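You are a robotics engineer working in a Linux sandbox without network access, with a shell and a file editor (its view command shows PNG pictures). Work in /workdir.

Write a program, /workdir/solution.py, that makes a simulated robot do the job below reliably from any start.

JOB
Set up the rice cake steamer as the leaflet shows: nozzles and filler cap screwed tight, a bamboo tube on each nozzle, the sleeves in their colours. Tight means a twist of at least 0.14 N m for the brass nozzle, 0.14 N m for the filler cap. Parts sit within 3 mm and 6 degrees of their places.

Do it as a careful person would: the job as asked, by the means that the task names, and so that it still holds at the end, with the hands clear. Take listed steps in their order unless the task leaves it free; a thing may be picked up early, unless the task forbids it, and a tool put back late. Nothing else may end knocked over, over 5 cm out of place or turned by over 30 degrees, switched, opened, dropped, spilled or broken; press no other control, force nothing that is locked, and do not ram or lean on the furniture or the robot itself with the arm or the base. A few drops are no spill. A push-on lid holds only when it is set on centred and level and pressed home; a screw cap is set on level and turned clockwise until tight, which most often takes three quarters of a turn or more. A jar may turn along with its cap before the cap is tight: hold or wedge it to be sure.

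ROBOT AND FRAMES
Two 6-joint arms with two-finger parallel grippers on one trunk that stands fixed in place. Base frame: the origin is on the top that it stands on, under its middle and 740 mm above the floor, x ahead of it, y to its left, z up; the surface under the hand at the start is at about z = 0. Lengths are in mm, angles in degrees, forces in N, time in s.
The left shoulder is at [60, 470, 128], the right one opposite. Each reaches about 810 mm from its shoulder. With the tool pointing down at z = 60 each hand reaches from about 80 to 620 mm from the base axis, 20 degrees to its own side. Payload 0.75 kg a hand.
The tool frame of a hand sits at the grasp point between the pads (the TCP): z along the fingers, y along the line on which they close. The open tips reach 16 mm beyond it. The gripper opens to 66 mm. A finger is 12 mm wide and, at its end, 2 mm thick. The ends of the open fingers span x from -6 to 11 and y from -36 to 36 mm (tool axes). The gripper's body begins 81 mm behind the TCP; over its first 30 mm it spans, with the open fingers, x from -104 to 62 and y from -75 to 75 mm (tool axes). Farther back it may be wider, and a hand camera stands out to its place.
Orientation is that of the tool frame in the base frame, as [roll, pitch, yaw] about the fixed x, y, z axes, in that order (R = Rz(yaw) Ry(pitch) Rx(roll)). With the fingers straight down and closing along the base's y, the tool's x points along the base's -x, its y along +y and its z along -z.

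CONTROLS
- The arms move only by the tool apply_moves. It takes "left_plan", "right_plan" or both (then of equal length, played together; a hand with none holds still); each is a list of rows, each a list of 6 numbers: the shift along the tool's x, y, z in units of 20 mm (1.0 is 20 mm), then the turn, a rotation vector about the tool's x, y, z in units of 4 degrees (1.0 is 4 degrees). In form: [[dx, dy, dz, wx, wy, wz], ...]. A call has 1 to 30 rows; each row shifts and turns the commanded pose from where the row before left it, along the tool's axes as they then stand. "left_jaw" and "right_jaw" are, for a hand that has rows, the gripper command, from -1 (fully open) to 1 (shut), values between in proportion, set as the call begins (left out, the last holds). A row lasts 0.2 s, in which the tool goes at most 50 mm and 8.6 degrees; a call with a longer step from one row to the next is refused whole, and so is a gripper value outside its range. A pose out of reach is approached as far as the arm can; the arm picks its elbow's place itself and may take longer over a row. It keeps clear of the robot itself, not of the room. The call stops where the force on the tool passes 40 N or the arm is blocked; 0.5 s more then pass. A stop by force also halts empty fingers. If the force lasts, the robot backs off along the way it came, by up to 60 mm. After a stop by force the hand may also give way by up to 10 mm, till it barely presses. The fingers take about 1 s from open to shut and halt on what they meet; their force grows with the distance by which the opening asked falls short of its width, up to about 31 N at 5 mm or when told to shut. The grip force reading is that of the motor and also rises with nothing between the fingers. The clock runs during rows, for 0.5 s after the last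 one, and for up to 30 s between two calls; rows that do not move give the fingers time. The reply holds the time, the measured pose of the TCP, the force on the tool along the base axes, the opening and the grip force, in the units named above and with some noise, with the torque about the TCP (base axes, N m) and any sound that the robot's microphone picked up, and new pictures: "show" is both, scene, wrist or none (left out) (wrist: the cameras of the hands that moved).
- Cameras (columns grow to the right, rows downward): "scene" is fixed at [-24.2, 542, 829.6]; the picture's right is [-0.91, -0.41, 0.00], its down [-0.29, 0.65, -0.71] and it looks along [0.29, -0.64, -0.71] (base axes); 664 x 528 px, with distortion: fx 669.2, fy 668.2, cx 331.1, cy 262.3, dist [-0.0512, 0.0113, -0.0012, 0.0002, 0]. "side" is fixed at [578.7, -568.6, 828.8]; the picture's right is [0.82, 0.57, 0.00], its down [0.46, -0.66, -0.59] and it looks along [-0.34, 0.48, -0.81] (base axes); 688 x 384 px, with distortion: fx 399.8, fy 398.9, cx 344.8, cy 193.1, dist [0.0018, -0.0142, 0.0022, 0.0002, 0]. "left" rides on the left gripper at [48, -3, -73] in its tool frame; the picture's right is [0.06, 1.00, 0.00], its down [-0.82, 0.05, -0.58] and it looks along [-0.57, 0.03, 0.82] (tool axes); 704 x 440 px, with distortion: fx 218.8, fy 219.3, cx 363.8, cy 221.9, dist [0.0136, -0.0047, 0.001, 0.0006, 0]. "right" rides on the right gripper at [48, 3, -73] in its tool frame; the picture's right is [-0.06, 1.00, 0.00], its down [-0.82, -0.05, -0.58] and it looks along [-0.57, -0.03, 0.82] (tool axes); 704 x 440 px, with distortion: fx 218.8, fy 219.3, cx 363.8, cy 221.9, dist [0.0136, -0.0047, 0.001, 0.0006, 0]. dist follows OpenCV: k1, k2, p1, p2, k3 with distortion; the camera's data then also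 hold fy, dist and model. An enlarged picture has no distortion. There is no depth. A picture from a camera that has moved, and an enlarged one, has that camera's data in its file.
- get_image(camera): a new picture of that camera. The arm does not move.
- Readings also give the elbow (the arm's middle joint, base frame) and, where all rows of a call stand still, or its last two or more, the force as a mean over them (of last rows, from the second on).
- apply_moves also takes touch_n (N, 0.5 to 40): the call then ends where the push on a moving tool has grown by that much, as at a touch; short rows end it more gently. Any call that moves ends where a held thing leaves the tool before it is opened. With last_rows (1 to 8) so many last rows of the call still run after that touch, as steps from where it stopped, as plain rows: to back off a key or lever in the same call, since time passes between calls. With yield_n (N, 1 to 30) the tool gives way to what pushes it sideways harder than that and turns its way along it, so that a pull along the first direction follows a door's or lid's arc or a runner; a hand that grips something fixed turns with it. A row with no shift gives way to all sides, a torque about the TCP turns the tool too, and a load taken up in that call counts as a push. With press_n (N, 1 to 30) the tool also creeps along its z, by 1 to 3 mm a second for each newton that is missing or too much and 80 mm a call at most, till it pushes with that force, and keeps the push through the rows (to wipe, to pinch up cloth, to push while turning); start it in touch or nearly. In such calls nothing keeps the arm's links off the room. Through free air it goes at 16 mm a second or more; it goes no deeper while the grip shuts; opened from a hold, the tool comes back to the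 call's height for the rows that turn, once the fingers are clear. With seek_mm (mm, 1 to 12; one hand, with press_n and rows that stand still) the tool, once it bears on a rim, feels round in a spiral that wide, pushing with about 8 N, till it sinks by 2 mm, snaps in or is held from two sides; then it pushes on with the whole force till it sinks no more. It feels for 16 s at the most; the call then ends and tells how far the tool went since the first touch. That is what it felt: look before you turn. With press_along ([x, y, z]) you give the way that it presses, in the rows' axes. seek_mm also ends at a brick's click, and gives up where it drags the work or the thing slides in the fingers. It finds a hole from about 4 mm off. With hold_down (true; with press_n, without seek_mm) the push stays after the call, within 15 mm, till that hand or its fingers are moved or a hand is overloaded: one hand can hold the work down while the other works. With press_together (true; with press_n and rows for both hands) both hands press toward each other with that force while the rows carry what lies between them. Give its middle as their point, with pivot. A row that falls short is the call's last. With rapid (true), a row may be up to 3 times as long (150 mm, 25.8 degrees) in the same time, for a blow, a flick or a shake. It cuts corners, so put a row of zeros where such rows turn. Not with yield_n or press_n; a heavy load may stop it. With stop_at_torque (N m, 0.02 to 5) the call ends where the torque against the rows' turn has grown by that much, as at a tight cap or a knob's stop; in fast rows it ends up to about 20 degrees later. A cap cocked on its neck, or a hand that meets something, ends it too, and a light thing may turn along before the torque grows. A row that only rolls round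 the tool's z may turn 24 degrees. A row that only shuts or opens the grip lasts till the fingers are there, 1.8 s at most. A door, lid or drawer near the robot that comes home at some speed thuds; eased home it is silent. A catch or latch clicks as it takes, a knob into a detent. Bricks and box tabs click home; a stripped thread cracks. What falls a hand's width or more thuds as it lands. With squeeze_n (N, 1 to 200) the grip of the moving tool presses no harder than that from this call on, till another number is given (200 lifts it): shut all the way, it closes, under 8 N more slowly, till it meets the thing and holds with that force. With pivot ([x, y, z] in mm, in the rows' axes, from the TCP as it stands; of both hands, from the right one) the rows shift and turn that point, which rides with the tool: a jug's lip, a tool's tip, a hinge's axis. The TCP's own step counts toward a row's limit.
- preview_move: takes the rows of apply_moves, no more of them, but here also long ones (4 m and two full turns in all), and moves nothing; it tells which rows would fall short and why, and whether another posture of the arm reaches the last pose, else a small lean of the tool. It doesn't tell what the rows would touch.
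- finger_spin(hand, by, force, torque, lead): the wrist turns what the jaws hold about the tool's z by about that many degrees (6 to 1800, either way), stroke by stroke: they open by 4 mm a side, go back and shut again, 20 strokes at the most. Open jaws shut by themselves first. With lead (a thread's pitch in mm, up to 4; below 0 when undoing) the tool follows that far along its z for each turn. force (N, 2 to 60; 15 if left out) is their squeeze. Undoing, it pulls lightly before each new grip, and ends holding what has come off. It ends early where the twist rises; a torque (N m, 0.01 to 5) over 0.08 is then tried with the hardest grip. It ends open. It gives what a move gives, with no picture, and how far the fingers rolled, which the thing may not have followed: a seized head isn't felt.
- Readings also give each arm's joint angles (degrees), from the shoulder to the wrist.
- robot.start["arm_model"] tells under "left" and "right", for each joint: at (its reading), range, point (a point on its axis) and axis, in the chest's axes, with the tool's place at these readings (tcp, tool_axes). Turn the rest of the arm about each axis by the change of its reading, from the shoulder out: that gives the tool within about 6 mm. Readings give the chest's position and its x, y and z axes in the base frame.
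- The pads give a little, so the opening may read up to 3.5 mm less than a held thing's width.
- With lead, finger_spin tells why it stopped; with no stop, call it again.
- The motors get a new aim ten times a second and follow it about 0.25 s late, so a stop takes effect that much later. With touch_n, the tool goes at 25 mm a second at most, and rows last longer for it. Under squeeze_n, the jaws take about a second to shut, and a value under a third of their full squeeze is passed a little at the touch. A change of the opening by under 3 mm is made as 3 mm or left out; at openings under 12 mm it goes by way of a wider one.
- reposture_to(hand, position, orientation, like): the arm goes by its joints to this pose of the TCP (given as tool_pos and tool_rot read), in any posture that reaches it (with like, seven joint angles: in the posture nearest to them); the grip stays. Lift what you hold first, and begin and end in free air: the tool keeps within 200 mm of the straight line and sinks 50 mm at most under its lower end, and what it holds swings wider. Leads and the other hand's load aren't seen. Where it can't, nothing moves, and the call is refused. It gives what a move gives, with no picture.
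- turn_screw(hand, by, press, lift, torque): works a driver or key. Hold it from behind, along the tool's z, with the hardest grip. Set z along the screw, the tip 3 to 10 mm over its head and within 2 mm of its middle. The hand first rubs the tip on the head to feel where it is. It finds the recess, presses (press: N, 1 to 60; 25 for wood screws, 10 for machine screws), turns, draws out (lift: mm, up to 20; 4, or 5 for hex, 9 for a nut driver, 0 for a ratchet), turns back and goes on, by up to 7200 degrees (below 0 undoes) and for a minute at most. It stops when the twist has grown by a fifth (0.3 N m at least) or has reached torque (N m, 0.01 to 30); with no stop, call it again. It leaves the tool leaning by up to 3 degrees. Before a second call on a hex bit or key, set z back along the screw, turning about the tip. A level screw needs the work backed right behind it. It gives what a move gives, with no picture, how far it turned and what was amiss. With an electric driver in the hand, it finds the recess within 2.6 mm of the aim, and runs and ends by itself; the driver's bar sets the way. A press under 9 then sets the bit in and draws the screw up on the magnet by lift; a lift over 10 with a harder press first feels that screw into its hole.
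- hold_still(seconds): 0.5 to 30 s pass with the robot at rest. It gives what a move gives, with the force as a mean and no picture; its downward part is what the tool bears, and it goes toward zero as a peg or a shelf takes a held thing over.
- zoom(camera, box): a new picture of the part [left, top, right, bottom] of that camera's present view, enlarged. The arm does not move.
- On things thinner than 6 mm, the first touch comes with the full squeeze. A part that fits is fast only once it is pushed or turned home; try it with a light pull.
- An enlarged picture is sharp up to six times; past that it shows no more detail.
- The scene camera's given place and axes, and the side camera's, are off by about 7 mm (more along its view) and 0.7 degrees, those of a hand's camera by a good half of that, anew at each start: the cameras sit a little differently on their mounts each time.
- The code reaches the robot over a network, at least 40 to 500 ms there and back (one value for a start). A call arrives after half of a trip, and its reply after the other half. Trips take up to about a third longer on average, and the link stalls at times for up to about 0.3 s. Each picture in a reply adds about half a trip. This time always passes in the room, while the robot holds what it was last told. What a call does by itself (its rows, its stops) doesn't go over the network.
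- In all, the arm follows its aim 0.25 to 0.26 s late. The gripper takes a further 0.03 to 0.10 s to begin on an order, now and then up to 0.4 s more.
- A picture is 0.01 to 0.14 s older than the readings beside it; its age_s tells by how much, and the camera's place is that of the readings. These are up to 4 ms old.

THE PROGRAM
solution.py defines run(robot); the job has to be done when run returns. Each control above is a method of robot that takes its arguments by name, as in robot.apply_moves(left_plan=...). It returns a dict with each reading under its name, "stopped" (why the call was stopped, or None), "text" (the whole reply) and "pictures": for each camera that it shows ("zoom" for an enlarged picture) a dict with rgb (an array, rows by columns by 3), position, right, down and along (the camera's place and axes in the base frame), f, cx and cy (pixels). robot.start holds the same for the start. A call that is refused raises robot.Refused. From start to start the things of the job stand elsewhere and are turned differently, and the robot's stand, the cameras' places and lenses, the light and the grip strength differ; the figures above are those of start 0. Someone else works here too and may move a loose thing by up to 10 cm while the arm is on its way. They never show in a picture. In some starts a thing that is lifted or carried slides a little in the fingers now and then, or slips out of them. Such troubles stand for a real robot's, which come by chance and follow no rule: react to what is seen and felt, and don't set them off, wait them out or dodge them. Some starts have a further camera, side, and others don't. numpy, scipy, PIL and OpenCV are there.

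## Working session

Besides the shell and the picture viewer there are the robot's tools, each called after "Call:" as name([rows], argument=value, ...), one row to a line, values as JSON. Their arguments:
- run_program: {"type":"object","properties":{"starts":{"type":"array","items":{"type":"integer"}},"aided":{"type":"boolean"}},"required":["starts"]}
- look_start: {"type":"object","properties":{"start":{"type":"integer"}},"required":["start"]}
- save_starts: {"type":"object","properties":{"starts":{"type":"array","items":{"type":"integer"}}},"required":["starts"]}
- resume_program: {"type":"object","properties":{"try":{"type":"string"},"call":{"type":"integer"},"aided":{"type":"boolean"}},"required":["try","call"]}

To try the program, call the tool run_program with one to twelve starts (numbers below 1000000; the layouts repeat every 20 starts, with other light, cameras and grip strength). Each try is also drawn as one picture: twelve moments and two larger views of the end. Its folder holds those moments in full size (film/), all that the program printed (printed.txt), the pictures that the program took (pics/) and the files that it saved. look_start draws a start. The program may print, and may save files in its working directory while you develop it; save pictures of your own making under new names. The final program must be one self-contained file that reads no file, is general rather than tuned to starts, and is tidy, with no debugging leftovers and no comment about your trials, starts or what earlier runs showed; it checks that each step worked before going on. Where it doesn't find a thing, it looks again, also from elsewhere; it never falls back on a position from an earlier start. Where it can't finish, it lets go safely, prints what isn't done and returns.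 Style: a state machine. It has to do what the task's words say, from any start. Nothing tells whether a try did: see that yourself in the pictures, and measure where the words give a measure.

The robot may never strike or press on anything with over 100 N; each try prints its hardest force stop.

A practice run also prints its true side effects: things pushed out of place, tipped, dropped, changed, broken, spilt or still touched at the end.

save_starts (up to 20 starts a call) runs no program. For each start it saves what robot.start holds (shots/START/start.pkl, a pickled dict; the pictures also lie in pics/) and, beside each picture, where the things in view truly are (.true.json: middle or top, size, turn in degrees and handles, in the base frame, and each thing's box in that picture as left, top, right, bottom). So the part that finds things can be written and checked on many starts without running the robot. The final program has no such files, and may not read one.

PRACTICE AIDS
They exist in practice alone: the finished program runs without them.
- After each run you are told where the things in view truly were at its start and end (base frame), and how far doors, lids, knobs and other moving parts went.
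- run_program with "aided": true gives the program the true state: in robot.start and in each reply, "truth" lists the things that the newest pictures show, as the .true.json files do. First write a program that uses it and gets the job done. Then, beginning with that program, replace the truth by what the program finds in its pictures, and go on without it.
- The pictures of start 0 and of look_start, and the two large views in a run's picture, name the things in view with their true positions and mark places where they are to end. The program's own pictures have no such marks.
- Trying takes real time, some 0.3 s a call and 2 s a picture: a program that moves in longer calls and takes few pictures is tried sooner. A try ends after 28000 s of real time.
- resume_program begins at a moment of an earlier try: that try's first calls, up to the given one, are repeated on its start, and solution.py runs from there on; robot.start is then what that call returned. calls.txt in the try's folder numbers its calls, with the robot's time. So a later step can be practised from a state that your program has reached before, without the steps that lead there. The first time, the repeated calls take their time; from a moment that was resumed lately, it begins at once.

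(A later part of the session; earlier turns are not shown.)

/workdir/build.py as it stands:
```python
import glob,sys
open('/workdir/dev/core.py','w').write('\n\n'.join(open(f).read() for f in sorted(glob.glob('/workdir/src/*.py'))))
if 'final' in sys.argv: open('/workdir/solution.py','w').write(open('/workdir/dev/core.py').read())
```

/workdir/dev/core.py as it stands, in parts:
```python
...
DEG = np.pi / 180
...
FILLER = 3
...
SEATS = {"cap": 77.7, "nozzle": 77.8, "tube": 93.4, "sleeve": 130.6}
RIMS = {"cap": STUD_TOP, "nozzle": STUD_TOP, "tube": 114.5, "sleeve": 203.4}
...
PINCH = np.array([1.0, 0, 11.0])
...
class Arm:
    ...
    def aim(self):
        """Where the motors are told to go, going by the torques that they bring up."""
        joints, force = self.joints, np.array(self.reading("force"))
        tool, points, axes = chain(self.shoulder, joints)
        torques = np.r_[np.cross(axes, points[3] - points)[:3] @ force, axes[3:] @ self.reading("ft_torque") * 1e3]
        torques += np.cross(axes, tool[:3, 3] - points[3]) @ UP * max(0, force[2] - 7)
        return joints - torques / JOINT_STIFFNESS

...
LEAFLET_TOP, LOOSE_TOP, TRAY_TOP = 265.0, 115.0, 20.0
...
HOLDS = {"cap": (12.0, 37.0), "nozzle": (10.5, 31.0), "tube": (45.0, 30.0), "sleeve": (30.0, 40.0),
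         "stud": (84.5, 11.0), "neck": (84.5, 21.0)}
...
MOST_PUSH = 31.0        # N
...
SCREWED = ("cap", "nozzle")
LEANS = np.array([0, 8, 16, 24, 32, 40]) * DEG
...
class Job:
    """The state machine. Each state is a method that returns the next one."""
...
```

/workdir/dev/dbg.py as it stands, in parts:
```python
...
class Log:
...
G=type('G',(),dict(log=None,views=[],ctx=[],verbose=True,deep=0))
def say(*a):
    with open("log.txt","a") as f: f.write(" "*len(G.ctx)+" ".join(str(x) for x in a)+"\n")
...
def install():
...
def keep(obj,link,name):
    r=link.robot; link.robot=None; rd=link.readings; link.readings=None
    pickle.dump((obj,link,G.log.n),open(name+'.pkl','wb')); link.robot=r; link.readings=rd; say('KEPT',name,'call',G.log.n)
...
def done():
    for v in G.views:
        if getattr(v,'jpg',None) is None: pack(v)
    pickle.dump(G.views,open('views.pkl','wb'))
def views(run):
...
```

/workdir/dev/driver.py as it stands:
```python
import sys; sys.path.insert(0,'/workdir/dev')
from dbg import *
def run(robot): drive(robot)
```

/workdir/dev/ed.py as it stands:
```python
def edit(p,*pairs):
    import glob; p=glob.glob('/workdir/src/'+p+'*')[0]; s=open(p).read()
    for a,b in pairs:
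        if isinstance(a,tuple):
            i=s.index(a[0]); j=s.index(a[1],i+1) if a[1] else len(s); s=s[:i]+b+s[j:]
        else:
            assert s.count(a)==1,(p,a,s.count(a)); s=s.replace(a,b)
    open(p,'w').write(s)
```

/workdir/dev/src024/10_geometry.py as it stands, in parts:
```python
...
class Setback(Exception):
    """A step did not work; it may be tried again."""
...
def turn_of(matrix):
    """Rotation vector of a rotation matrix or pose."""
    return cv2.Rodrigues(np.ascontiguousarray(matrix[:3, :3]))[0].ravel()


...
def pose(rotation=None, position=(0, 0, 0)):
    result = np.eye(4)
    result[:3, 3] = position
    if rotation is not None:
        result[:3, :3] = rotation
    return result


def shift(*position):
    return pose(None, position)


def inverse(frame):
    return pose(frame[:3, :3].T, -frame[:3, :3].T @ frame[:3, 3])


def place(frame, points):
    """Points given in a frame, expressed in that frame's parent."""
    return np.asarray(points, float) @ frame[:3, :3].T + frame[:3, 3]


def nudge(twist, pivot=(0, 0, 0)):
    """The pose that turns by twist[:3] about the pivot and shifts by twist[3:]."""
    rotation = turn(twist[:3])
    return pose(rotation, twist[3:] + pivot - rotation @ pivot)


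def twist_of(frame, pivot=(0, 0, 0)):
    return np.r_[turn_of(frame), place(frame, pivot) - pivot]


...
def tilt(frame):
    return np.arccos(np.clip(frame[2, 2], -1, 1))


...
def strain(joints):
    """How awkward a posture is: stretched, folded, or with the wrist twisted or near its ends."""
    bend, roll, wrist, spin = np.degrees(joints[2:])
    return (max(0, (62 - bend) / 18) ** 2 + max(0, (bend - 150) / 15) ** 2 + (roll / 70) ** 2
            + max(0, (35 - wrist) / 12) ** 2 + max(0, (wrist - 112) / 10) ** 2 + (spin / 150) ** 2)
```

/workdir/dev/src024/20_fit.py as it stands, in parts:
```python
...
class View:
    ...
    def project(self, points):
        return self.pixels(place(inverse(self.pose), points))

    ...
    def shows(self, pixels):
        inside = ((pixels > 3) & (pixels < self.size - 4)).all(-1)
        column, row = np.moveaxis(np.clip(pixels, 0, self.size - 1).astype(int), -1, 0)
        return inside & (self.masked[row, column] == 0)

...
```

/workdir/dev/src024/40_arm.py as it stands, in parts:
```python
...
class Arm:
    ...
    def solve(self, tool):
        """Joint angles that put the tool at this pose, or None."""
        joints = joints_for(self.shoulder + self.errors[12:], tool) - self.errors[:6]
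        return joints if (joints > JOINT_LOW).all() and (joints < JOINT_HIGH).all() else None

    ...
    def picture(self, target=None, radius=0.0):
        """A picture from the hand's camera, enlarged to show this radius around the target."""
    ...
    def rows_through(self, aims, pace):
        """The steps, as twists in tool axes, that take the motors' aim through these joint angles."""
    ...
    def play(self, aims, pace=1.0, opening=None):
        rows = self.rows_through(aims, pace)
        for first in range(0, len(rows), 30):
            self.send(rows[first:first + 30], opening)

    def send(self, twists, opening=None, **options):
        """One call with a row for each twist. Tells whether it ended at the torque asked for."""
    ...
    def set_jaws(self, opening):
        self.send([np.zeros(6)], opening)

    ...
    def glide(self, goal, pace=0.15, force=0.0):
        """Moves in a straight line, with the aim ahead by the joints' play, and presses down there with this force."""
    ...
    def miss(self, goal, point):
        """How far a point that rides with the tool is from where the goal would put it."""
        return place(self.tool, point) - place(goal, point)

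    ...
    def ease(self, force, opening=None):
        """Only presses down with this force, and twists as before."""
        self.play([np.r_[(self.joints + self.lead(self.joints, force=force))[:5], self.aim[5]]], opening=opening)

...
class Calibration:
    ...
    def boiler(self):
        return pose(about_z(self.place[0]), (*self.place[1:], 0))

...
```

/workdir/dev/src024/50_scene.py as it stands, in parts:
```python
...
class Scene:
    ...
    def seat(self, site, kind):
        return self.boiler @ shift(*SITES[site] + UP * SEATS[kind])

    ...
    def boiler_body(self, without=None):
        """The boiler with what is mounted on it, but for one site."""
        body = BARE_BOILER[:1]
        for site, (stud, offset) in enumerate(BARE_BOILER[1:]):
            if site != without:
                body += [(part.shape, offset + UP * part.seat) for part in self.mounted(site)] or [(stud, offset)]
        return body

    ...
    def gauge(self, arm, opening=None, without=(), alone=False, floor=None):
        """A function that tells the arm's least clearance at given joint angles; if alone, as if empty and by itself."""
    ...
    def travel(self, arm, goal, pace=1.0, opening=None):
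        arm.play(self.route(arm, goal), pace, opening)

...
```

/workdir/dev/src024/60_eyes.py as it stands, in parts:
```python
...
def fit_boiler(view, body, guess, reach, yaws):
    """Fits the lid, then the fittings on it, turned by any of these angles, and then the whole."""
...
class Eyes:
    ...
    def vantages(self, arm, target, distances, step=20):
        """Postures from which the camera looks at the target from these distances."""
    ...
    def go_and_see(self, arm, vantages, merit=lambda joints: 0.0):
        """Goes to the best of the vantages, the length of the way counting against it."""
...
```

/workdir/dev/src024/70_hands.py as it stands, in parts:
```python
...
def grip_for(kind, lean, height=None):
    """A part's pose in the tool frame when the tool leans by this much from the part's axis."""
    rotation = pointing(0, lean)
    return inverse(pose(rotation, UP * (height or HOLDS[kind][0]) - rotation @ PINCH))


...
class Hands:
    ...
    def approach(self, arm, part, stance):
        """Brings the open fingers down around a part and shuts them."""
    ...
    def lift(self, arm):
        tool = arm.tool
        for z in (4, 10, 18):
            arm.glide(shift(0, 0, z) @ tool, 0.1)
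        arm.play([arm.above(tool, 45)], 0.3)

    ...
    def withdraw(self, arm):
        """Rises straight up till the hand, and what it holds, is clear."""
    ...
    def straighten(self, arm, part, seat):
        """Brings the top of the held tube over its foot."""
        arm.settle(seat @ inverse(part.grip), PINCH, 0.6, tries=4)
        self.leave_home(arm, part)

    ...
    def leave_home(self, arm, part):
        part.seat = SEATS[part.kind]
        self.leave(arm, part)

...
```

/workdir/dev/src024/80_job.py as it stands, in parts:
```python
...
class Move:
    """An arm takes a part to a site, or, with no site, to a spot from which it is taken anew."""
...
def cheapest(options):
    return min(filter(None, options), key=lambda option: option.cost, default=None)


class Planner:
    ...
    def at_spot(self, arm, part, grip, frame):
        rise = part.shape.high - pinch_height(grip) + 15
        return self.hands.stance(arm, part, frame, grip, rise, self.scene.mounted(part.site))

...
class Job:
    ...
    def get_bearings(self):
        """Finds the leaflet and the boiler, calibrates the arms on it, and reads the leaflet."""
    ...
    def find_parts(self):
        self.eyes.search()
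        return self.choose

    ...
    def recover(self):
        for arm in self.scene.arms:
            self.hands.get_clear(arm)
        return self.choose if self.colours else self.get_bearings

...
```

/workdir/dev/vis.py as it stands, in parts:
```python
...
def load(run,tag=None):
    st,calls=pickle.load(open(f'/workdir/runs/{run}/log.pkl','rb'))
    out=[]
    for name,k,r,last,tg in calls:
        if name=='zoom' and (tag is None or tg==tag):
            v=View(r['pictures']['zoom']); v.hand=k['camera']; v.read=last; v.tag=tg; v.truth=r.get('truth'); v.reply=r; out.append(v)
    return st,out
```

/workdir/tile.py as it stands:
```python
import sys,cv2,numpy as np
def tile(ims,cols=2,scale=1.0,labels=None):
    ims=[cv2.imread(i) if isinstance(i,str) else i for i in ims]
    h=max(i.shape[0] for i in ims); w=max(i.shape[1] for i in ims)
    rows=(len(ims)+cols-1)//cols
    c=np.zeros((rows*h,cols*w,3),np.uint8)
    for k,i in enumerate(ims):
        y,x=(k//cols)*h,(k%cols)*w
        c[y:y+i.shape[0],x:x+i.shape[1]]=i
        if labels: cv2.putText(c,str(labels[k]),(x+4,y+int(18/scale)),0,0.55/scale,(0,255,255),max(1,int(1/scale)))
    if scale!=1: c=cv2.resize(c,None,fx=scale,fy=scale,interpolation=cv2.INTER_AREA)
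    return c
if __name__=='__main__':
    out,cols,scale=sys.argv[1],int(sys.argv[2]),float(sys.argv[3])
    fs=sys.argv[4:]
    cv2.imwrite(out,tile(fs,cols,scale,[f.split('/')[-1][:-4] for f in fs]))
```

```bash
cd /workdir/dev && python3 - <<'E'
from dbg import *
V=views('024_start309')
v=V[189]; print((v.joints/DEG).round(2), place(v.tool,PINCH).round(1), v.f)
job,link,n=pickle.load(open(sorted(glob.glob('/workdir/runs/024_start309/k189*'))[0],'rb'))
s=job.scene
f=fit_boiler(v,s.boiler_body(1),s.boiler,30,range(-20,21,2))
print(f.score, (turn_of(f.pose@inverse(s.boiler))/DEG).round(1), (place(f.pose,BOILER_PIVOT)-place(s.boiler,BOILER_PIVOT)).round(1))
print('in cam', (twist_of(inverse(v.pose)@f.pose@inverse(s.boiler)@v.pose)*[1/DEG,1/DEG,1/DEG,1,1,1]).round(1))
print([ (a.errors[:6]/DEG).round(1) for a in s.arms])
E
sed -n 186,191p ../runs/024_start309/calls.txt; ls ../runs/024_start309/pics | grep -E "18[0-9]"; grep -B12 "> inspect #187" ../runs/024_start309/log.txt | cut -c1-150
```

```text
[-82.46  13.54  73.01  14.39  84.3  -44.22] [165.3   2.9 222.9] 386.9
186 286.2 s apply_moves
187 287.8 s apply_moves
188 289.5 s apply_moves
189 289.5 s zoom
190 294.1 s apply_moves
191 296.4 s apply_moves
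189_zoom.json
189_zoom.png
   > grasp #177 t273 left nozzle
    jaws 0 l [220.  -69.8  89.1] F[ 1. -5.  6.] tw-0.02 o31.1
  !! stopped in row 13 (left hand): the torque grew by the amount asked; the commanded pose is now the measured one
  roll 323.8 q6 -15.6 l [219.8 -70.1  88.4] F[  4. -10.   4.] tw-0.03 o30.8
  roll 3.0 q6 -14.4 l [219.8 -70.1  88.4] F[  3. -11.   4.] tw0.22 o30.8
  roll 1.5 q6 -13.1 l [219.8 -70.1  88.3] F[  4. -14.   8.] tw0.28 o30.8
  roll 1.5 q6 -11.6 l [219.8 -70.1  88.4] F[-0. -3. -0.] tw0.30 o30.8
  jaws 46.0 l [219.3 -69.6  86.1] F[ 3. -8. -0.] tw0.02 o45.9
 > withdraw #185 t285 left
  glide l [218.6 -68.6  88.9] F[-4. 14. -3.] tw0.03 o45.9 miss [-0.7  0.9 -5.2] rot [ 0.6  0.3 -0.2] 
  glide l [219.3 -71.8 129.7] F[-4. 14. -2.] tw-0.07 o45.9 miss [-0.  -2.3  1.7] rot [-0.3  0.  -0.1] 
> check #187 t288
 > inspect #187 t288 left nozzleTraceback (most recent call last):
  File "<stdin>", line 4, in <module>
NameError: name 'glob' is not defined. Did you forget to import 'glob'?
```

```bash
cd /workdir/dev && python3 - <<'E'
from dbg import *
import glob
V=views('024_start309')
v=V[189]
job,link,n=pickle.load(open(sorted(glob.glob('/workdir/runs/024_start309/k189*'))[0],'rb'))
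s=job.scene
f=fit_boiler(v,s.boiler_body(1),s.boiler,30,range(-20,21,2))
print(f.score, (turn_of(f.pose@inverse(s.boiler))/DEG).round(1), (place(f.pose,BOILER_PIVOT)-place(s.boiler,BOILER_PIVOT)).round(1))
print('in cam', (twist_of(inverse(v.pose)@f.pose@inverse(s.boiler)@v.pose)*[1/DEG,1/DEG,1/DEG,1,1,1]).round(1))
print([ (a.errors[:6]/DEG).round(1) for a in s.arms])
E
cat ../runs/024_start309/pics/189_zoom.json | tr -d ' \n'
```

```text
0.835671040995956 [-1.9 -0.2 -0.1] [  1.1 -10.7  12.2]
in cam [-1.3 -1.  -1.1 -2.5  9.2 -3.5]
[array([-0.6,  0.2, -0.1, -0.8, -4.7,  0.2]), array([-1.3, -0.2,  0.3, -0.1, -0.7, -1.3])]
{"position":[225.0,-105.2,172.0],"right":[-0.9995,-0.031,0.0084],"down":[-0.0185,0.7675,0.6408],"along":[-0.0263,0.6403,-0.7676],"f":469.6,"cx":370.9,"cy":265.5,"age_s":0.113}
```

```bash
cd /workdir && grep -E "jaws 0 l" runs/024_start307/log.txt | awk '{print $4,$5,$6}' | tr -d '[]' | awk '{printf "(%d,%d) ", $1,$2}'; echo; grep -E "jaws 52" runs/024_start307/log.txt | head -8 | cut -c1-80; grep -B1 -A3 "> put_down" runs/024_start30[0-6]/log.txt | grep -c put_down; for s in 300 301 302 303 305 306 308 309 310 311; do echo $s $(grep -E "^MOVE|^> put_aside" runs/024_start$s/log.txt | sed -E 's/MOVE the //; s/ cost / /; s/ lean /\//; s/left/L/; s/right/R/; s/ sleeve//; s/> put_aside.*/ASIDE/; s/nozzle/n/; s/tube/t/' | tr '\n' '|'); done
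```

```text
(429,224) (429,225) (432,226) (432,226) (433,226) (432,228) (432,227) (436,230) (431,224) (435,228) (432,225) (436,228) (434,230) (433,228) (431,227) (433,227) (433,227) (435,226) (434,227) (433,228) (432,226) (435,227) (436,227) (434,225) (433,225) (433,225) (432,226) (433,226) (432,226) (437,226) (432,226) (432,227) (435,226) (436,227) (434,225) (438,227) (438,227) (437,228) (435,229) (435,228) (435,228) (439,228) (440,230) (439,227) (438,227) (435,228) (438,230) (439,228) (439,228) (441,228) (439,229) (436,229) (438,230) (436,230) (442,227) (443,228) (444,230) (442,228) (442,226) (443,228) (445,229) (446,230) (445,227) (447,230) (445,229) (448,228) (449,229) (448,230) (444,228) (445,228) (447,229) (445,229) (448,229) (448,231) (446,230) (445,229) (451,230) (450,229) (451,230) (456,231) (450,230) (453,230) (455,230) (453,231) (452,230) (453,230) (452,231) 
  jaws 52.0 l [428.7 227.2  13.6] F[ 4. -3. -6.] tw0.06 o52.4
  jaws 52.0 l [428.6 227.3  12.3] F[ 0. -0. -3.] tw0.09 o52.4
  jaws 52.0 l [432.3 225.9  16.1] F[ 1. -2. -2.] tw-0.07 o52.5
  jaws 52.0 l [431.5 228.2  14.4] F[ 0. -1. -1.] tw-0.05 o52.4
  jaws 52.0 l [431.4 227.3  14.3] F[ 5. -2. -6.] tw-0.02 o52.4
  jaws 52.0 l [431.3 228.5  16. ] F[ 2. -1.  1.] tw-0.03 o52.2
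  jaws 52.0 l [431.4 226.7  14.1] F[ 8. -5. -4.] tw0.08 o51.9
  jaws 52.0 l [434.3 225.9  19.3] F[ 0. -1. -7.] tw-0.03 o51.9
11
300 ASIDE|cap 3 R 1.7 1.6/0|ASIDE|n 2 R 2.1 1.8/0|ASIDE|n 1 R 2.3 1.8/0|ASIDE|n 0 R 2.4 1.9/0|t 0 R 0.3 0.4/8|t 1 R 0.4 1.5/16|
301 cap 3 L 0.7 3.6/0|ASIDE|n 2 R 2.4 2.2/0|ASIDE|n 1 R 2.3 1.9/0|n 0 L 0.9 2.6/0|t 0 R 0.3 0.4/16|t 1 R 0.3 1.5/16|t 2 R 1.4 0.3/16|red 0 R 1.3 1.5/32|yellow 1 R 0.3 2.2/16|green 2 R 0.4 0.3/8|
302 cap 3 L 0.8 1.6/0|n 2 L 0.9 1.8/0|n 1 L 0.9 2.1/0|n 0 L 0.9 2.0/0|t 0 R 1.2 0.4/32|t 0 R 1.2 0.4/32|t 1 R 0.7 0.9/24|t 2 R 0.3 0.5/8|red 0 L 0.5 0.4/40|yellow 1 R 0.6 4.0/24|green 2 R 0.9 0.5/16|
303 cap 3 L 0.8 1.6/0|n 2 L 0.8 3.9/0|n 1 L 0.8 2.5/0|n 0 L 0.8 2.0/0|t 0 R 0.8 0.5/16|t 1 R 0.9 1.0/16|t 2 R 0.3 0.5/8|
305 ASIDE|cap 3 R 1.7 1.6/0|ASIDE|n 2 R 2.1 1.9/0|ASIDE|n 1 R 2.4 2.0/0|n 0 L 0.9 3.9/0|t 0 R 0.5 0.4/16|t 1 R 0.5 1.2/24|t 2 R 0.3 0.4/8|t 2 R 0.3 0.4/8|red 0 R 1.2 1.4/32|yellow 1 R 0.3 2.2/16|green 2 R 0.4 0.3/8|
306 ASIDE|cap 3 R 1.7 1.6/0|ASIDE|n 2 R 2.2 2.0/0|n 1 L 0.9 2.2/0|n 0 L 0.9 2.2/0|t 1 R 0.5 0.4/8|t 2 R 0.6 1.6/8|t 0 R 0.3 0.8/16|yellow 1 R 0.7 2.5/24|green 2 R 0.4 0.9/8|red 0 R 0.4 0.5/8|
308 cap 3 L 0.7 1.6/0|n 1 L 0.8 2.5/0|n 0 L 0.8 2.1/0|n 2 L 0.9 1.9/0|t 0 L 0.3 0.4/32|t 2 R 0.3 0.9/16|t 1 R 0.4 1.6/24|red 0 R 1.4 4.1/40|green 2 R 1.4 1.6/32|yellow 1 R 0.9 0.9/32|
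309 cap 3 L 0.8 1.6/0|n 1 L 0.9 5.8/0|n 0 L 0.9 2.6/0|n 2 L 0.9 1.6/0|t 0 R 0.3 0.3/8|t 2 R 0.3 0.5/8|t 1 R 1.4 1.5/24|red 0 R 0.4 0.6/16|green 2 R 0.4 0.6/0|yellow 1 R 0.3 1.3/16|
310 cap 3 L 0.8 1.6/0|n 2 L 0.9 4.2/0|n 1 L 0.9 2.2/0|n 0 L 1.0 2.0/0|t 0 R 0.7 0.4/16|t 1 R 1.1 1.0/16|t 1 R 1.1 1.0/16|t 1 R 1.1 1.0/16|t 2 R 0.3 0.4/8|red 0 R 0.8 3.4/24|yellow 1 R 0.3 2.2/16|green 2 R 0.4 0.3/8|
311 cap 3 L 0.7 1.6/0|ASIDE|n 0 R 3.1 3.1/0|ASIDE|n 1 R 3.2 2.0/0|n 2 L 1.0 2.2/0|t 0 R 0.3 0.3/16|t 2 R 0.3 0.5/8|t 1 R 0.3 1.0/24|red 0 R 0.4 1.8/16|green 2 R 0.8 1.7/16|yellow 1 R 0.4 0.8/24|
```

```bash
cd /workdir/dev && python3 - <<'E'
from ed import edit
edit('40',
 ('''    def play(self, aims, pace=1.0, opening=None):
        rows = self.rows_through(aims, pace)
''','''    def play(self, aims, pace=1.0, opening=None):
        """Takes the aim through these joint angles, and gives the arm time to come to rest."""
        rows = self.rows_through(aims, pace) + [np.zeros(6)] * (2 if pace > 0.5 else 1)
'''),
 ('''    def ease(self, force, opening=None):''','''    def ease(self, force):'''),
 ('''self.aim[5]]], opening=opening)''','''self.aim[5]]], 0.5)'''),
 ('        self.ease(0.0, opening)\n','        self.ease(0.0)\n'),
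 ('''        if stopped and not ("stop_at_torque" in options and "torque" in stopped):
            raise Setback(f"the {self.name} arm {stopped}")''',
  '''        if stopped and not ("stop_at_torque" in options and "torque" in stopped):
            raise (Blocked if "force" in stopped else Setback)(f"the {self.name} arm {stopped.split(';')[0]}")'''))
edit('10',('''# ---------------------------------------------------------------- geometry''','''class Blocked(Setback):
    """A move ended at the force limit."""


# ---------------------------------------------------------------- geometry'''))
edit('70',
 (('        force, still = 9.0, 0','    def straighten('),'''        force, enough, still = 9.0, 22.0, 0
        with suppress(Blocked):
            for _ in range(30):
                height = place(inverse(seat), (arm.tool @ part.grip)[:3, 3])[2]
                goal = seat @ shift(0, 0, height) @ inverse(part.grip)
                arm.glide(goal, force=force)
                sunk = -arm.miss(goal, PINCH)[2]
                if sunk > 1 or height > 1.5 or part.fast:
                    enough = min(MOST_PUSH, max(enough, force + 6))
                still = still + 1 if sunk < 0.6 and force >= enough else 0
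                if still == 2:
                    break
                force = min(enough, force + (3.0 if sunk < 2 else 1.0))
        self.leave_home(arm, part)

'''),
 ('''        for share in (0.5, 1.0, 1.0):
            arm.glide(shift(*way * share) @ start, 0.1)
''','''        for share in (0.3, 0.6, 1.0):
            arm.glide(shift(*way * share) @ start, 0.06)
'''))
E
cd .. && python3 build.py && cat dev/dv.py && cat > solution.py <<'E'
import sys; sys.path.insert(0,'/workdir/dev')
from dbg import *
def run(robot):
    install(); G.log=Log(robot); job=Job(G.log); s=job.scene; rng=np.random.default_rng(int(abs(robot.start['left_tool_pos'][0]*1000)))
    try:
        job.get_bearings(); job.find_parts(); keep(job,job.link,'found')
        parts=list(s.parts); rng.shuffle(parts); res=[]
        for part in parts:
            try:
                opts=[]
                for arm in s.arms:
                    for lean in (LEANS[:1] if part.kind in SCREWED else LEANS[1:4]):
                        st=job.planner.at_spot(arm,part,grip_for(part.kind,lean),part.pose)
                        if st: opts.append(Move(st.cost+rng.random()*.5,arm,part,st))
                m=cheapest(opts)
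                if not m: continue
                arm=m.arm
                job.hands.approach(arm,part,m.pick); job.hands.lift(arm)
                site=FILLER if part.kind=='cap' else rng.integers(3)
                goal=s.seat(site,part.kind)@shift(0,0,RIMS[part.kind]-SEATS[part.kind]+50)
                for frac in [min(1,rng.uniform(.15,1.2)),.6,.4,.2,0]:
                    now=arm.tool@part.grip
                    f=shift(*(goal[:3,3]-now[:3,3])*[frac,frac,min(1,frac*1.4)]+np.r_[rng.normal(size=2)*4,0])@now
                    tool=nudge(np.r_[rng.normal(size=2)*4*DEG,0,0,0,0],f[:3,3])@f@inverse(part.grip)
                    q=arm.solve(tool)
                    if q is not None and s.gauge(arm)(q)>8: break
                s.travel(arm,q,.7)
                at=(arm.tool@part.grip)
                arm.send([np.zeros(6)]*10,HOLDS[part.kind][1]+3)
                arm.held=None; s.parts.remove(part)
                r=G.log.get_image(camera='scene'); T=[t for t in r['truth'] if (part.colour or part.kind) in t['name'] and 'tray' not in t['name']]
                say('DROP',part,at[:3,3].round(),'tilt %.0f'%(tilt(at)/DEG),'->',[(t['centre'],t.get('tilt')) for t in T])
                job.hands.withdraw(arm)
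            except Setback as e:
                say('FAIL',e)
                try: job.recover()
                except Setback: pass
                for a in s.arms:
                    if a.held: a.set_jaws(60); s.parts.remove(a.held); a.held=None
        s.floor=LOOSE_TOP; keep(job,job.link,'dropped')
        for arm in s.arms:
            for target in [(150,arm.side*280,20),(380,arm.side*280,20),(150,arm.side*30,20),s.boiler[:3,3]+[0,0,40]]:
                try: job.eyes.go_and_see(arm,job.eyes.vantages(arm,np.array(target,float),(400,),step=45),lambda q:-strain(q))
                except Setback: continue
                view=arm.picture(place(arm.tool@arm.eye,(0,-140,400)),220); say('OVERVIEW',view.n)
                for t in list(view.truth or []):
                    c=np.array(t['centre'],float)
                    if any(k in t['name'] for k in ('tube','sleeve','brass','cap')) and np.linalg.norm((c-target)[:2])<130 and view.shows(view.project(c[None]))[0]:
                        v=arm.picture(c,80 if 'tube' in t['name'] else 45); say('ZOOM',v.n,t['name'],t['centre'],t.get('tilt'))
    except Exception: print(traceback.format_exc()[-700:])
    finally: done()
E
python3 -c "
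import json;print(json.load(open('/workdir/shots/0/pics/000_scene.true.json'))[1] if 0 else open('/workdir/shots/0/pics/000_scene.true.json').read()[:700])"
```

```text
import sys,pickle,time; sys.path.insert(0,'/workdir/dev'); sys.path.insert(0,'/workdir')
from core import *
import core
from tile import tile
np.set_printoptions(precision=2,suppress=True,linewidth=200)
def rpy(a): a=np.radians(a); return about_z(a[2])@about_y(a[1])@turn([a[0],0,0])
def draw(v,fits,z=1,gain=1):
    im=cv2.resize(np.clip(v.image*gain,0,255).astype(np.uint8)[:,:,::-1],None,fx=z,fy=z,interpolation=cv2.INTER_CUBIC).copy()
    cs,_=cv2.findContours(v.masked,cv2.RETR_LIST,cv2.CHAIN_APPROX_SIMPLE); cv2.drawContours(im,[(c*z).astype(np.int32) for c in cs],-1,(255,200,0),1)
    for f in fits if isinstance(fits,list) else [fits]:
        if f is None or not len(f.points): continue
        for p,g in zip(v.project(place(f.pose,f.points)),f.marks):
            cv2.circle(im,(int(round(((p[0]+.5)*z-.5)*4)),int(round(((p[1]+.5)*z-.5)*4))),5,(0,255,0) if g>.5 else (255,0,255),-1,cv2.LINE_AA,2)
    return im
def show(ims,cols=3,scale=.65,labels=None,out='a'): cv2.imwrite(f'/workdir/v/{out}.png',tile(ims,cols,scale,labels))
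def oldviews(run,tag):
    st,calls=pickle.load(open(f'/workdir/runs/{run}/log.pkl','rb')); out=[]
    for name,k,r,last,tg in calls:
        if name=='zoom' and tg==tag:
            v=View(r['pictures']['zoom']); v.hand=k['camera']; v.read=last; v.truth=r.get('truth'); out.append(v)
    return st,out
def mount(h):
    s=1 if h=='left' else -1; A=np.array([[.059*s,.9983,0],[-.8165,.0483*s,-.5753],[-.5743,.034*s,.8179]]).T; U,_,V=np.linalg.svd(A)
    return pose(U@V,(47.7,-3*s,-74.15))
{"time_s": 0.0, "things": [{"name": "steamer boiler", "centre": [351.0, -104.0, 45.0], "size": [232.0, 176.0, 89.0], "yaw": -89.0, "tilt": 0, "foot_top_z": [0.0, 89.0], "box": [228, 230, 336, 340]}, {"name": "bamboo tube", "centre": [61.0, -337.0, 55.0], "size": [36.0, 36.0, 110.0], "yaw": -66.0, "tilt": 0, "foot_top_z": [0.0, 110.0], "box": [480, 206, 509, 265]}, {"name": "red rattan sleeve", "centre": [360.0, -304.0, 24.0], "size": [41.0, 41.0, 40.0], "yaw": -95.0, "tilt": 0, "foot_top_z": [4.0, 44.0], "box": [316, 200, 339, 231]}, {"name": "bamboo tube", "centre": [353.0, -384.0, 59.0], "size": [36.0, 36.0, 110.0], "yaw": -95.0, "tilt": 0, "foot_top_z": [4.0, 114.0], "box": [339, 148, 358
```

Call:
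run_program(starts=[400,402,406,409,413,415], aided=true)

```text
start 400: the program ran to its end; ended at 383 s after 235 calls; force stops 0; side effects: none; picture: runs/025_start400/film.png
truly, at the start (base frame, mm): steamer boiler middle [351.0, -104.0, 45.0], turned -89.0 degrees; bamboo tube middle [61.0, -337.0, 55.0], turned -66.0 degrees; red rattan sleeve middle [360.0, -305.0, 24.0], turned -95.0 degrees; bamboo tube middle [353.0, -384.0, 59.0], turned -95.0 degrees; yellow rattan sleeve middle [450.0, -312.0, 24.0], turned -95.0 degrees; bamboo tube middle [443.0, -392.0, 59.0], turned -95.0 degrees; green rattan sleeve middle [271.0, -297.0, 24.0], turned -95.0 degrees; brass nozzle middle [285.0, 100.0, 22.0], turned -91.0 degrees; brass nozzle middle [336.0, 174.0, 22.0], turned -91.0 degrees; brass nozzle middle [395.0, 98.0, 22.0], turned -91.0 degrees; filler cap middle [441.0, 173.0, 14.0], turned -91.0 degrees; nozzle tray middle [356.0, 139.0, 7.0], turned -91.0 degrees; bamboo tray middle [357.0, -344.0, 9.0], turned -95.0 degrees; rice cake steamer leaflet middle [630.0, -137.0, 133.0], turned -92.0 degrees
truly, at the end (base frame, mm): steamer boiler middle [351.0, -104.0, 45.0], turned -89.0 degrees; bamboo tube middle [62.0, -344.0, 55.0], turned -76.0 degrees; red rattan sleeve middle [516.0, -197.0, 21.0], turned -3.0 degrees; bamboo tube middle [200.0, -180.0, 17.0], turned -79.0 degrees; yellow rattan sleeve middle [506.0, -133.0, 21.0], turned -140.0 degrees; bamboo tube middle [443.0, -392.0, 59.0], turned -94.0 degrees; green rattan sleeve middle [309.0, -332.0, 24.0], turned -91.0 degrees; brass nozzle middle [265.0, 149.0, 19.0], turned 169.0 degrees; brass nozzle middle [334.0, 178.0, 22.0], turned -88.0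 degrees; brass nozzle middle [391.0, 108.0, 22.0], turned -89.0 degrees; filler cap middle [448.0, 169.0, 14.0], turned -90.0 degrees; bamboo tray middle [357.0, -344.0, 9.0], turned -95.0 degrees; nozzle tray middle [356.0, 139.0, 7.0], turned -91.0 degrees

start 402: the program ran to its end; ended at 358 s after 230 calls; force stops 0; side effects: none; picture: runs/025_start402/film.png
truly, at the start (base frame, mm): steamer boiler middle [266.0, 55.0, 45.0], turned -90.0 degrees; bamboo tube middle [218.0, -267.0, 59.0], turned -139.0 degrees; red rattan sleeve middle [313.0, -158.0, 24.0], turned -89.0 degrees; bamboo tube middle [314.0, -238.0, 59.0], turned -89.0 degrees; yellow rattan sleeve middle [403.0, -157.0, 24.0], turned -89.0 degrees; bamboo tube middle [404.0, -237.0, 59.0], turned -89.0 degrees; green rattan sleeve middle [134.0, -279.0, 20.0], turned 132.0 degrees; brass nozzle middle [210.0, 265.0, 22.0], turned -96.0 degrees; brass nozzle middle [268.0, 335.0, 22.0], turned -96.0 degrees; brass nozzle middle [320.0, 253.0, 22.0], turned -96.0 degrees; filler cap middle [372.0, 323.0, 14.0], turned -96.0 degrees; bamboo tray middle [314.0, -198.0, 9.0], turned -89.0 degrees; nozzle tray middle [284.0, 298.0, 7.0], turned -96.0 degrees; rice cake steamer leaflet middle [567.0, -7.0, 133.0], turned -90.0 degrees
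truly, at the end (base frame, mm): steamer boiler middle [266.0, 55.0, 45.0], turned -90.0 degrees; bamboo tube middle [260.0, -14.0, 133.0], turned -135.0 degrees; red rattan sleeve middle [278.0, -173.0, 25.0], turned -21.0 degrees; bamboo tube middle [215.0, -180.0, 21.0], turned -158.0 degrees; yellow rattan sleeve middle [398.0, -1.0, 20.0], turned 14.0 degrees; bamboo tube middle [312.0, -52.0, 54.0], turned -109.0 degrees; green rattan sleeve middle [203.0, -64.0, 21.0], turned -179.0 degrees; brass nozzle middle [133.0, 219.0, 15.0], turned -93.0 degrees; brass nozzle middle [318.0, 55.0, 103.0], turned -93.0 degrees; brass nozzle middle [410.0, 150.0, 15.0], turned -34.0 degrees; filler cap middle [178.0, 192.0, 10.0], turned 149.0 degrees; nozzle tray middle [284.0, 302.0, 7.0], turned -97.0 degrees; bamboo tray middle [314.0, -198.0, 9.0], turned -89.0 degrees

start 406: the program ran to its end; ended at 392 s after 226 calls; force stops 0; side effects: none; picture: runs/025_start406/film.png
truly, at the start (base frame, mm): steamer boiler middle [262.0, -60.0, 45.0], turned -17.0 degrees; bamboo tube middle [228.0, -315.0, 59.0], turned -78.0 degrees; red rattan sleeve middle [294.0, -245.0, 24.0], turned -90.0 degrees; bamboo tube middle [294.0, -325.0, 59.0], turned -90.0 degrees; yellow rattan sleeve middle [384.0, -246.0, 24.0], turned -90.0 degrees; bamboo tube middle [384.0, -326.0, 59.0], turned -91.0 degrees; green rattan sleeve middle [134.0, -263.0, 20.0], turned 72.0 degrees; brass nozzle middle [228.0, 153.0, 22.0], turned -98.0 degrees; brass nozzle middle [287.0, 220.0, 22.0], turned -98.0 degrees; brass nozzle middle [337.0, 138.0, 22.0], turned -98.0 degrees; filler cap middle [391.0, 206.0, 14.0], turned -98.0 degrees; nozzle tray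 middle [302.0, 183.0, 7.0], turned -98.0 degrees; bamboo tray middle [294.0, -285.0, 9.0], turned -91.0 degrees; rice cake steamer leaflet middle [579.0, -26.0, 133.0], turned -89.0 degrees
truly, at the end (base frame, mm): steamer boiler middle [262.0, -60.0, 45.0], turned -17.0 degrees; bamboo tube middle [251.0, 213.0, 21.0], turned 8.0 degrees; red rattan sleeve middle [347.0, -352.0, 24.0], turned -64.0 degrees; bamboo tube middle [212.0, -227.0, 21.0], turned -111.0 degrees; yellow rattan sleeve middle [367.0, -101.0, 20.0], turned 125.0 degrees; bamboo tube middle [387.0, -239.0, 24.0], turned -153.0 degrees; green rattan sleeve middle [244.0, -171.0, 21.0], turned 8.0 degrees; brass nozzle middle [39.0, 209.0, 18.0], turned -71.0 degrees; brass nozzle middle [233.0, 6.0, 96.0], turned -95.0 degrees; brass nozzle middle [336.0, 139.0, 22.0], turned -95.0 degrees; filler cap middle [394.0, 212.0, 14.0], turned -94.0 degrees; bamboo tray middle [292.0, -285.0, 9.0], turned -91.0 degrees; nozzle tray middle [302.0, 183.0, 7.0], turned -98.0 degrees; rice cake steamer leaflet middle [579.0, -26.0, 133.0], turned -89.0 degrees; polvoron press leaflet middle [363.0, 830.0, 443.0], turned -90.0 degrees

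start 409: the program ran to its end; ended at 441 s after 241 calls; force stops 0; side effects: bumbong sleeve2 on the floor; picture: runs/025_start409/film.png
truly, at the start (base frame, mm): steamer boiler middle [203.0, -16.0, 45.0], turned -171.0 degrees; bamboo tube middle [82.0, -310.0, 55.0], turned -107.0 degrees; red rattan sleeve middle [255.0, -200.0, 24.0], turned -90.0 degrees; bamboo tube middle [255.0, -280.0, 59.0], turned -90.0 degrees; yellow rattan sleeve middle [345.0, -200.0, 24.0], turned -90.0 degrees; bamboo tube middle [345.0, -280.0, 59.0], turned -90.0 degrees; green rattan sleeve middle [90.0, -231.0, 20.0], turned -3.0 degrees; brass nozzle middle [185.0, 185.0, 22.0], turned -94.0 degrees; brass nozzle middle [240.0, 257.0, 22.0], turned -94.0 degrees; brass nozzle middle [294.0, 178.0, 22.0], turned -94.0 degrees; filler cap middle [344.0, 249.0, 14.0], turned -94.0 degrees; rice cake steamer leaflet middle [520.0, -77.0, 133.0], turned -91.0 degrees; nozzle tray middle [257.0, 220.0, 7.0], turned -94.0 degrees; bamboo tray middle [255.0, -240.0, 9.0], turned -90.0 degrees
truly, at the end (base frame, mm): steamer boiler middle [203.0, -16.0, 45.0], turned -171.0 degrees; bamboo tube middle [377.0, -111.0, 17.0], turned -127.0 degrees; red rattan sleeve middle [234.0, -211.0, 25.0], turned 1.0 degrees; bamboo tube middle [244.0, -258.0, 21.0], turned -64.0 degrees; yellow rattan sleeve middle [321.0, -249.0, 25.0], turned -167.0 degrees; bamboo tube middle [150.0, -124.0, 17.0], turned -101.0 degrees; green rattan sleeve middle [-912.0, -456.0, -719.0], turned -156.0 degrees; brass nozzle middle [249.0, 168.0, 22.0], turned -94.0 degrees; brass nozzle middle [201.0, -35.0, 93.0], turned -24.0 degrees; brass nozzle middle [295.0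, 181.0, 22.0], turned -90.0 degrees; filler cap middle [247.0, 7.0, 88.0], turned -162.0 degrees; nozzle tray middle [257.0, 220.0, 7.0], turned -94.0 degrees; bamboo tray middle [255.0, -240.0, 9.0], turned -90.0 degrees

start 413: the program ran to its end; ended at 332 s after 216 calls; force stops 0; side effects: none; picture: runs/025_start413/film.png
truly, at the start (base frame, mm): steamer boiler middle [334.0, 40.0, 45.0], turned -176.0 degrees; bamboo tube middle [181.0, -251.0, 55.0], turned 72.0 degrees; red rattan sleeve middle [363.0, -161.0, 24.0], turned -90.0 degrees; bamboo tube middle [363.0, -241.0, 59.0], turned -90.0 degrees; yellow rattan sleeve middle [453.0, -161.0, 24.0], turned -90.0 degrees; bamboo tube middle [453.0, -241.0, 59.0], turned -90.0 degrees; green rattan sleeve middle [256.0, -174.0, 24.0], turned 21.0 degrees; brass nozzle middle [271.0, 267.0, 22.0], turned -95.0 degrees; brass nozzle middle [327.0, 337.0, 22.0], turned -95.0 degrees; brass nozzle middle [381.0, 258.0, 22.0], turned -95.0 degrees; filler cap middle [432.0, 329.0, 14.0], turned -95.0 degrees; bamboo tray middle [363.0, -201.0, 9.0], turned -90.0 degrees; nozzle tray middle [344.0, 301.0, 7.0], turned -95.0 degrees; rice cake steamer leaflet middle [640.0, 19.0, 133.0], turned -90.0 degrees
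truly, at the end (base frame, mm): steamer boiler middle [334.0, 40.0, 45.0], turned -176.0 degrees; bamboo tube middle [408.0, -151.0, 21.0], turned -118.0 degrees; red rattan sleeve middle [295.0, -219.0, 24.0], turned -61.0 degrees; bamboo tube middle [385.0, -249.0, 24.0], turned 153.0 degrees; yellow rattan sleeve middle [494.0, 13.0, 20.0], turned -114.0 degrees; bamboo tube middle [328.0, -175.0, 21.0], turned -90.0 degrees; green rattan sleeve middle [404.0, -43.0, 21.0], turned -58.0 degrees; brass nozzle middle [366.0, 91.0, 96.0], turned -74.0 degrees; brass nozzle middle [406.0, 342.0, 22.0], turned -96.0 degrees; brass nozzle middle [282.0, 275.0, 19.0], turned -126.0 degrees; filler cap middle [413.0, 122.0, 19.0], turned -44.0 degrees; nozzle tray middle [344.0, 301.0, 7.0], turned -95.0 degrees; bamboo tray middle [363.0, -201.0, 9.0], turned -90.0 degrees

start 415: the program ran to its end; ended at 357 s after 230 calls; force stops 0; side effects: none; picture: runs/025_start415/film.png
truly, at the start (base frame, mm): steamer boiler middle [300.0, -66.0, 45.0], turned -90.0 degrees; bamboo tube middle [63.0, -253.0, 55.0], turned 129.0 degrees; red rattan sleeve middle [305.0, -250.0, 24.0], turned -90.0 degrees; bamboo tube middle [305.0, -330.0, 59.0], turned -90.0 degrees; yellow rattan sleeve middle [395.0, -250.0, 24.0], turned -90.0 degrees; bamboo tube middle [395.0, -330.0, 59.0], turned -90.0 degrees; green rattan sleeve middle [223.0, -272.0, 24.0], turned 165.0 degrees; brass nozzle middle [221.0, 154.0, 22.0], turned -96.0 degrees; brass nozzle middle [278.0, 223.0, 22.0], turned -96.0 degrees; brass nozzle middle [331.0, 143.0, 22.0], turned -96.0 degrees; filler cap middle [383.0, 213.0, 14.0], turned -96.0 degrees; nozzle tray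 middle [295.0, 187.0, 7.0], turned -96.0 degrees; bamboo tray middle [305.0, -290.0, 9.0], turned -90.0 degrees; rice cake steamer leaflet middle [588.0, -75.0, 133.0], turned -88.0 degrees
truly, at the end (base frame, mm): steamer boiler middle [300.0, -66.0, 45.0], turned -90.0 degrees; bamboo tube middle [66.0, -138.0, 17.0], turned 71.0 degrees; red rattan sleeve middle [334.0, -356.0, 24.0], turned 92.0 degrees; bamboo tube middle [304.0, -300.0, 21.0], turned 88.0 degrees; yellow rattan sleeve middle [423.0, -257.0, 24.0], turned -75.0 degrees; bamboo tube middle [389.0, -243.0, 24.0], turned -27.0 degrees; green rattan sleeve middle [309.0, -89.0, 98.0], turned 155.0 degrees; brass nozzle middle [272.0, 4.0, 96.0], turned -97.0 degrees; brass nozzle middle [362.0, 181.0, 19.0], turned -177.0 degrees; brass nozzle middle [330.0, 147.0, 22.0], turned -93.0 degrees; filler cap middle [380.0, 216.0, 14.0], turned 0.0 degrees; bamboo tray middle [306.0, -290.0, 9.0], turned -90.0 degrees; nozzle tray middle [295.0, 187.0, 7.0], turned -96.0 degrees
```

```bash
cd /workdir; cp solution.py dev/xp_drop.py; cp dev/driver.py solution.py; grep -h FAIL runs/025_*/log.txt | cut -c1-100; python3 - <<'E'
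import glob,cv2,sys
sys.path.insert(0,'/workdir'); from tile import tile
ims=[]
for r in sorted(glob.glob('runs/025_*')):
    f=sorted(glob.glob(r+'/pics/*_scene.png'))[-1]; ims.append(cv2.imread(f))
cv2.imwrite('v/a.png',tile(ims,3,.8,[r[-3:] for r in sorted(glob.glob('runs/025_*'))]))
E
python3 - <<'E'
import re,glob,numpy as np
for f in sorted(glob.glob('/workdir/runs/025_*/log.txt')):
    o=[]
    for l in open(f):
        m=re.match(r'DROP the (.*?) \[(.*?)\] tilt (\d+)',l)
        if m: o.append('%s z%d'%(m.group(1)[:3],float(m.group(2).split()[2])))
    V=[l for l in open(f) if l.startswith('ZOOM')]
    T={}
    for l in V:
        m=re.match(r'ZOOM (\d+) (.*?) \[(.*?)\] (\S+)',l); T[m.group(2)[:3]+str([int(float(x)) for x in m.group(3).split(',')][2])+'/'+m.group(4)]=1
    print(f[-11:-8],o,list(T))
E
```

```text
FAIL the green sleeve is not where it was
FAIL the tube is not where it was
FAIL the red sleeve is not where it was
FAIL the left arm stopped in row 3 (left hand): the held thing left the tool
FAIL the nozzle is not where it was
FAIL the nozzle is not where it was
FAIL the red sleeve is not where it was
FAIL the yellow sleeve is not where it was
400 ['tub z44', 'tub z163', 'noz z40', 'noz z30', 'red z168', 'yel z221', 'noz z38', 'cap z40'] ['bra22/0', 'bam55/0', 'bam17/92', 'bam59/0', 'gre24/0']
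402 ['noz z137', 'cap z137', 'tub z94', 'yel z163', 'noz z137', 'red z202', 'gre z245', 'tub z119', 'tub z157', 'noz z123'] ['bra15/107', 'fil10/0', 'bam133/0', 'gre21/90', 'bam54/33', 'bra103/0', 'bam21/92']
406 ['yel z221', 'tub z99', 'gre z219', 'noz z138', 'noz z139', 'tub z160', 'cap z43', 'tub z144'] ['bam21/92', 'fil14/0', 'bra96/0', 'yel20/90', 'gre21/90', 'red24/0', 'bam24/95']
409 ['noz z41', 'red z252', 'gre z219', 'tub z163', 'tub z164', 'cap z139', 'noz z136', 'tub z161', 'yel z252'] ['bra93/107', 'fil88/180', 'bam17/92', 'red25/90', 'bam21/92', 'yel25/90']
413 ['tub z103', 'tub z104', 'noz z136', 'gre z235', 'noz z67', 'tub z144', 'cap z125', 'yel z110'] ['bra22/0', 'bra19/107', 'gre21/90', 'bra96/0', 'fil19/90', 'red24/0', 'bam24/85', 'bam21/92']
415 ['red z200', 'tub z107', 'tub z105', 'cap z75', 'noz z33', 'tub z144', 'noz z121', 'noz z120', 'gre z251'] ['bra19/107', 'fil14/180', 'bra96/0', 'gre98/0', 'red24/90', 'bam21/92', 'yel24/0', 'bam24/85']
```

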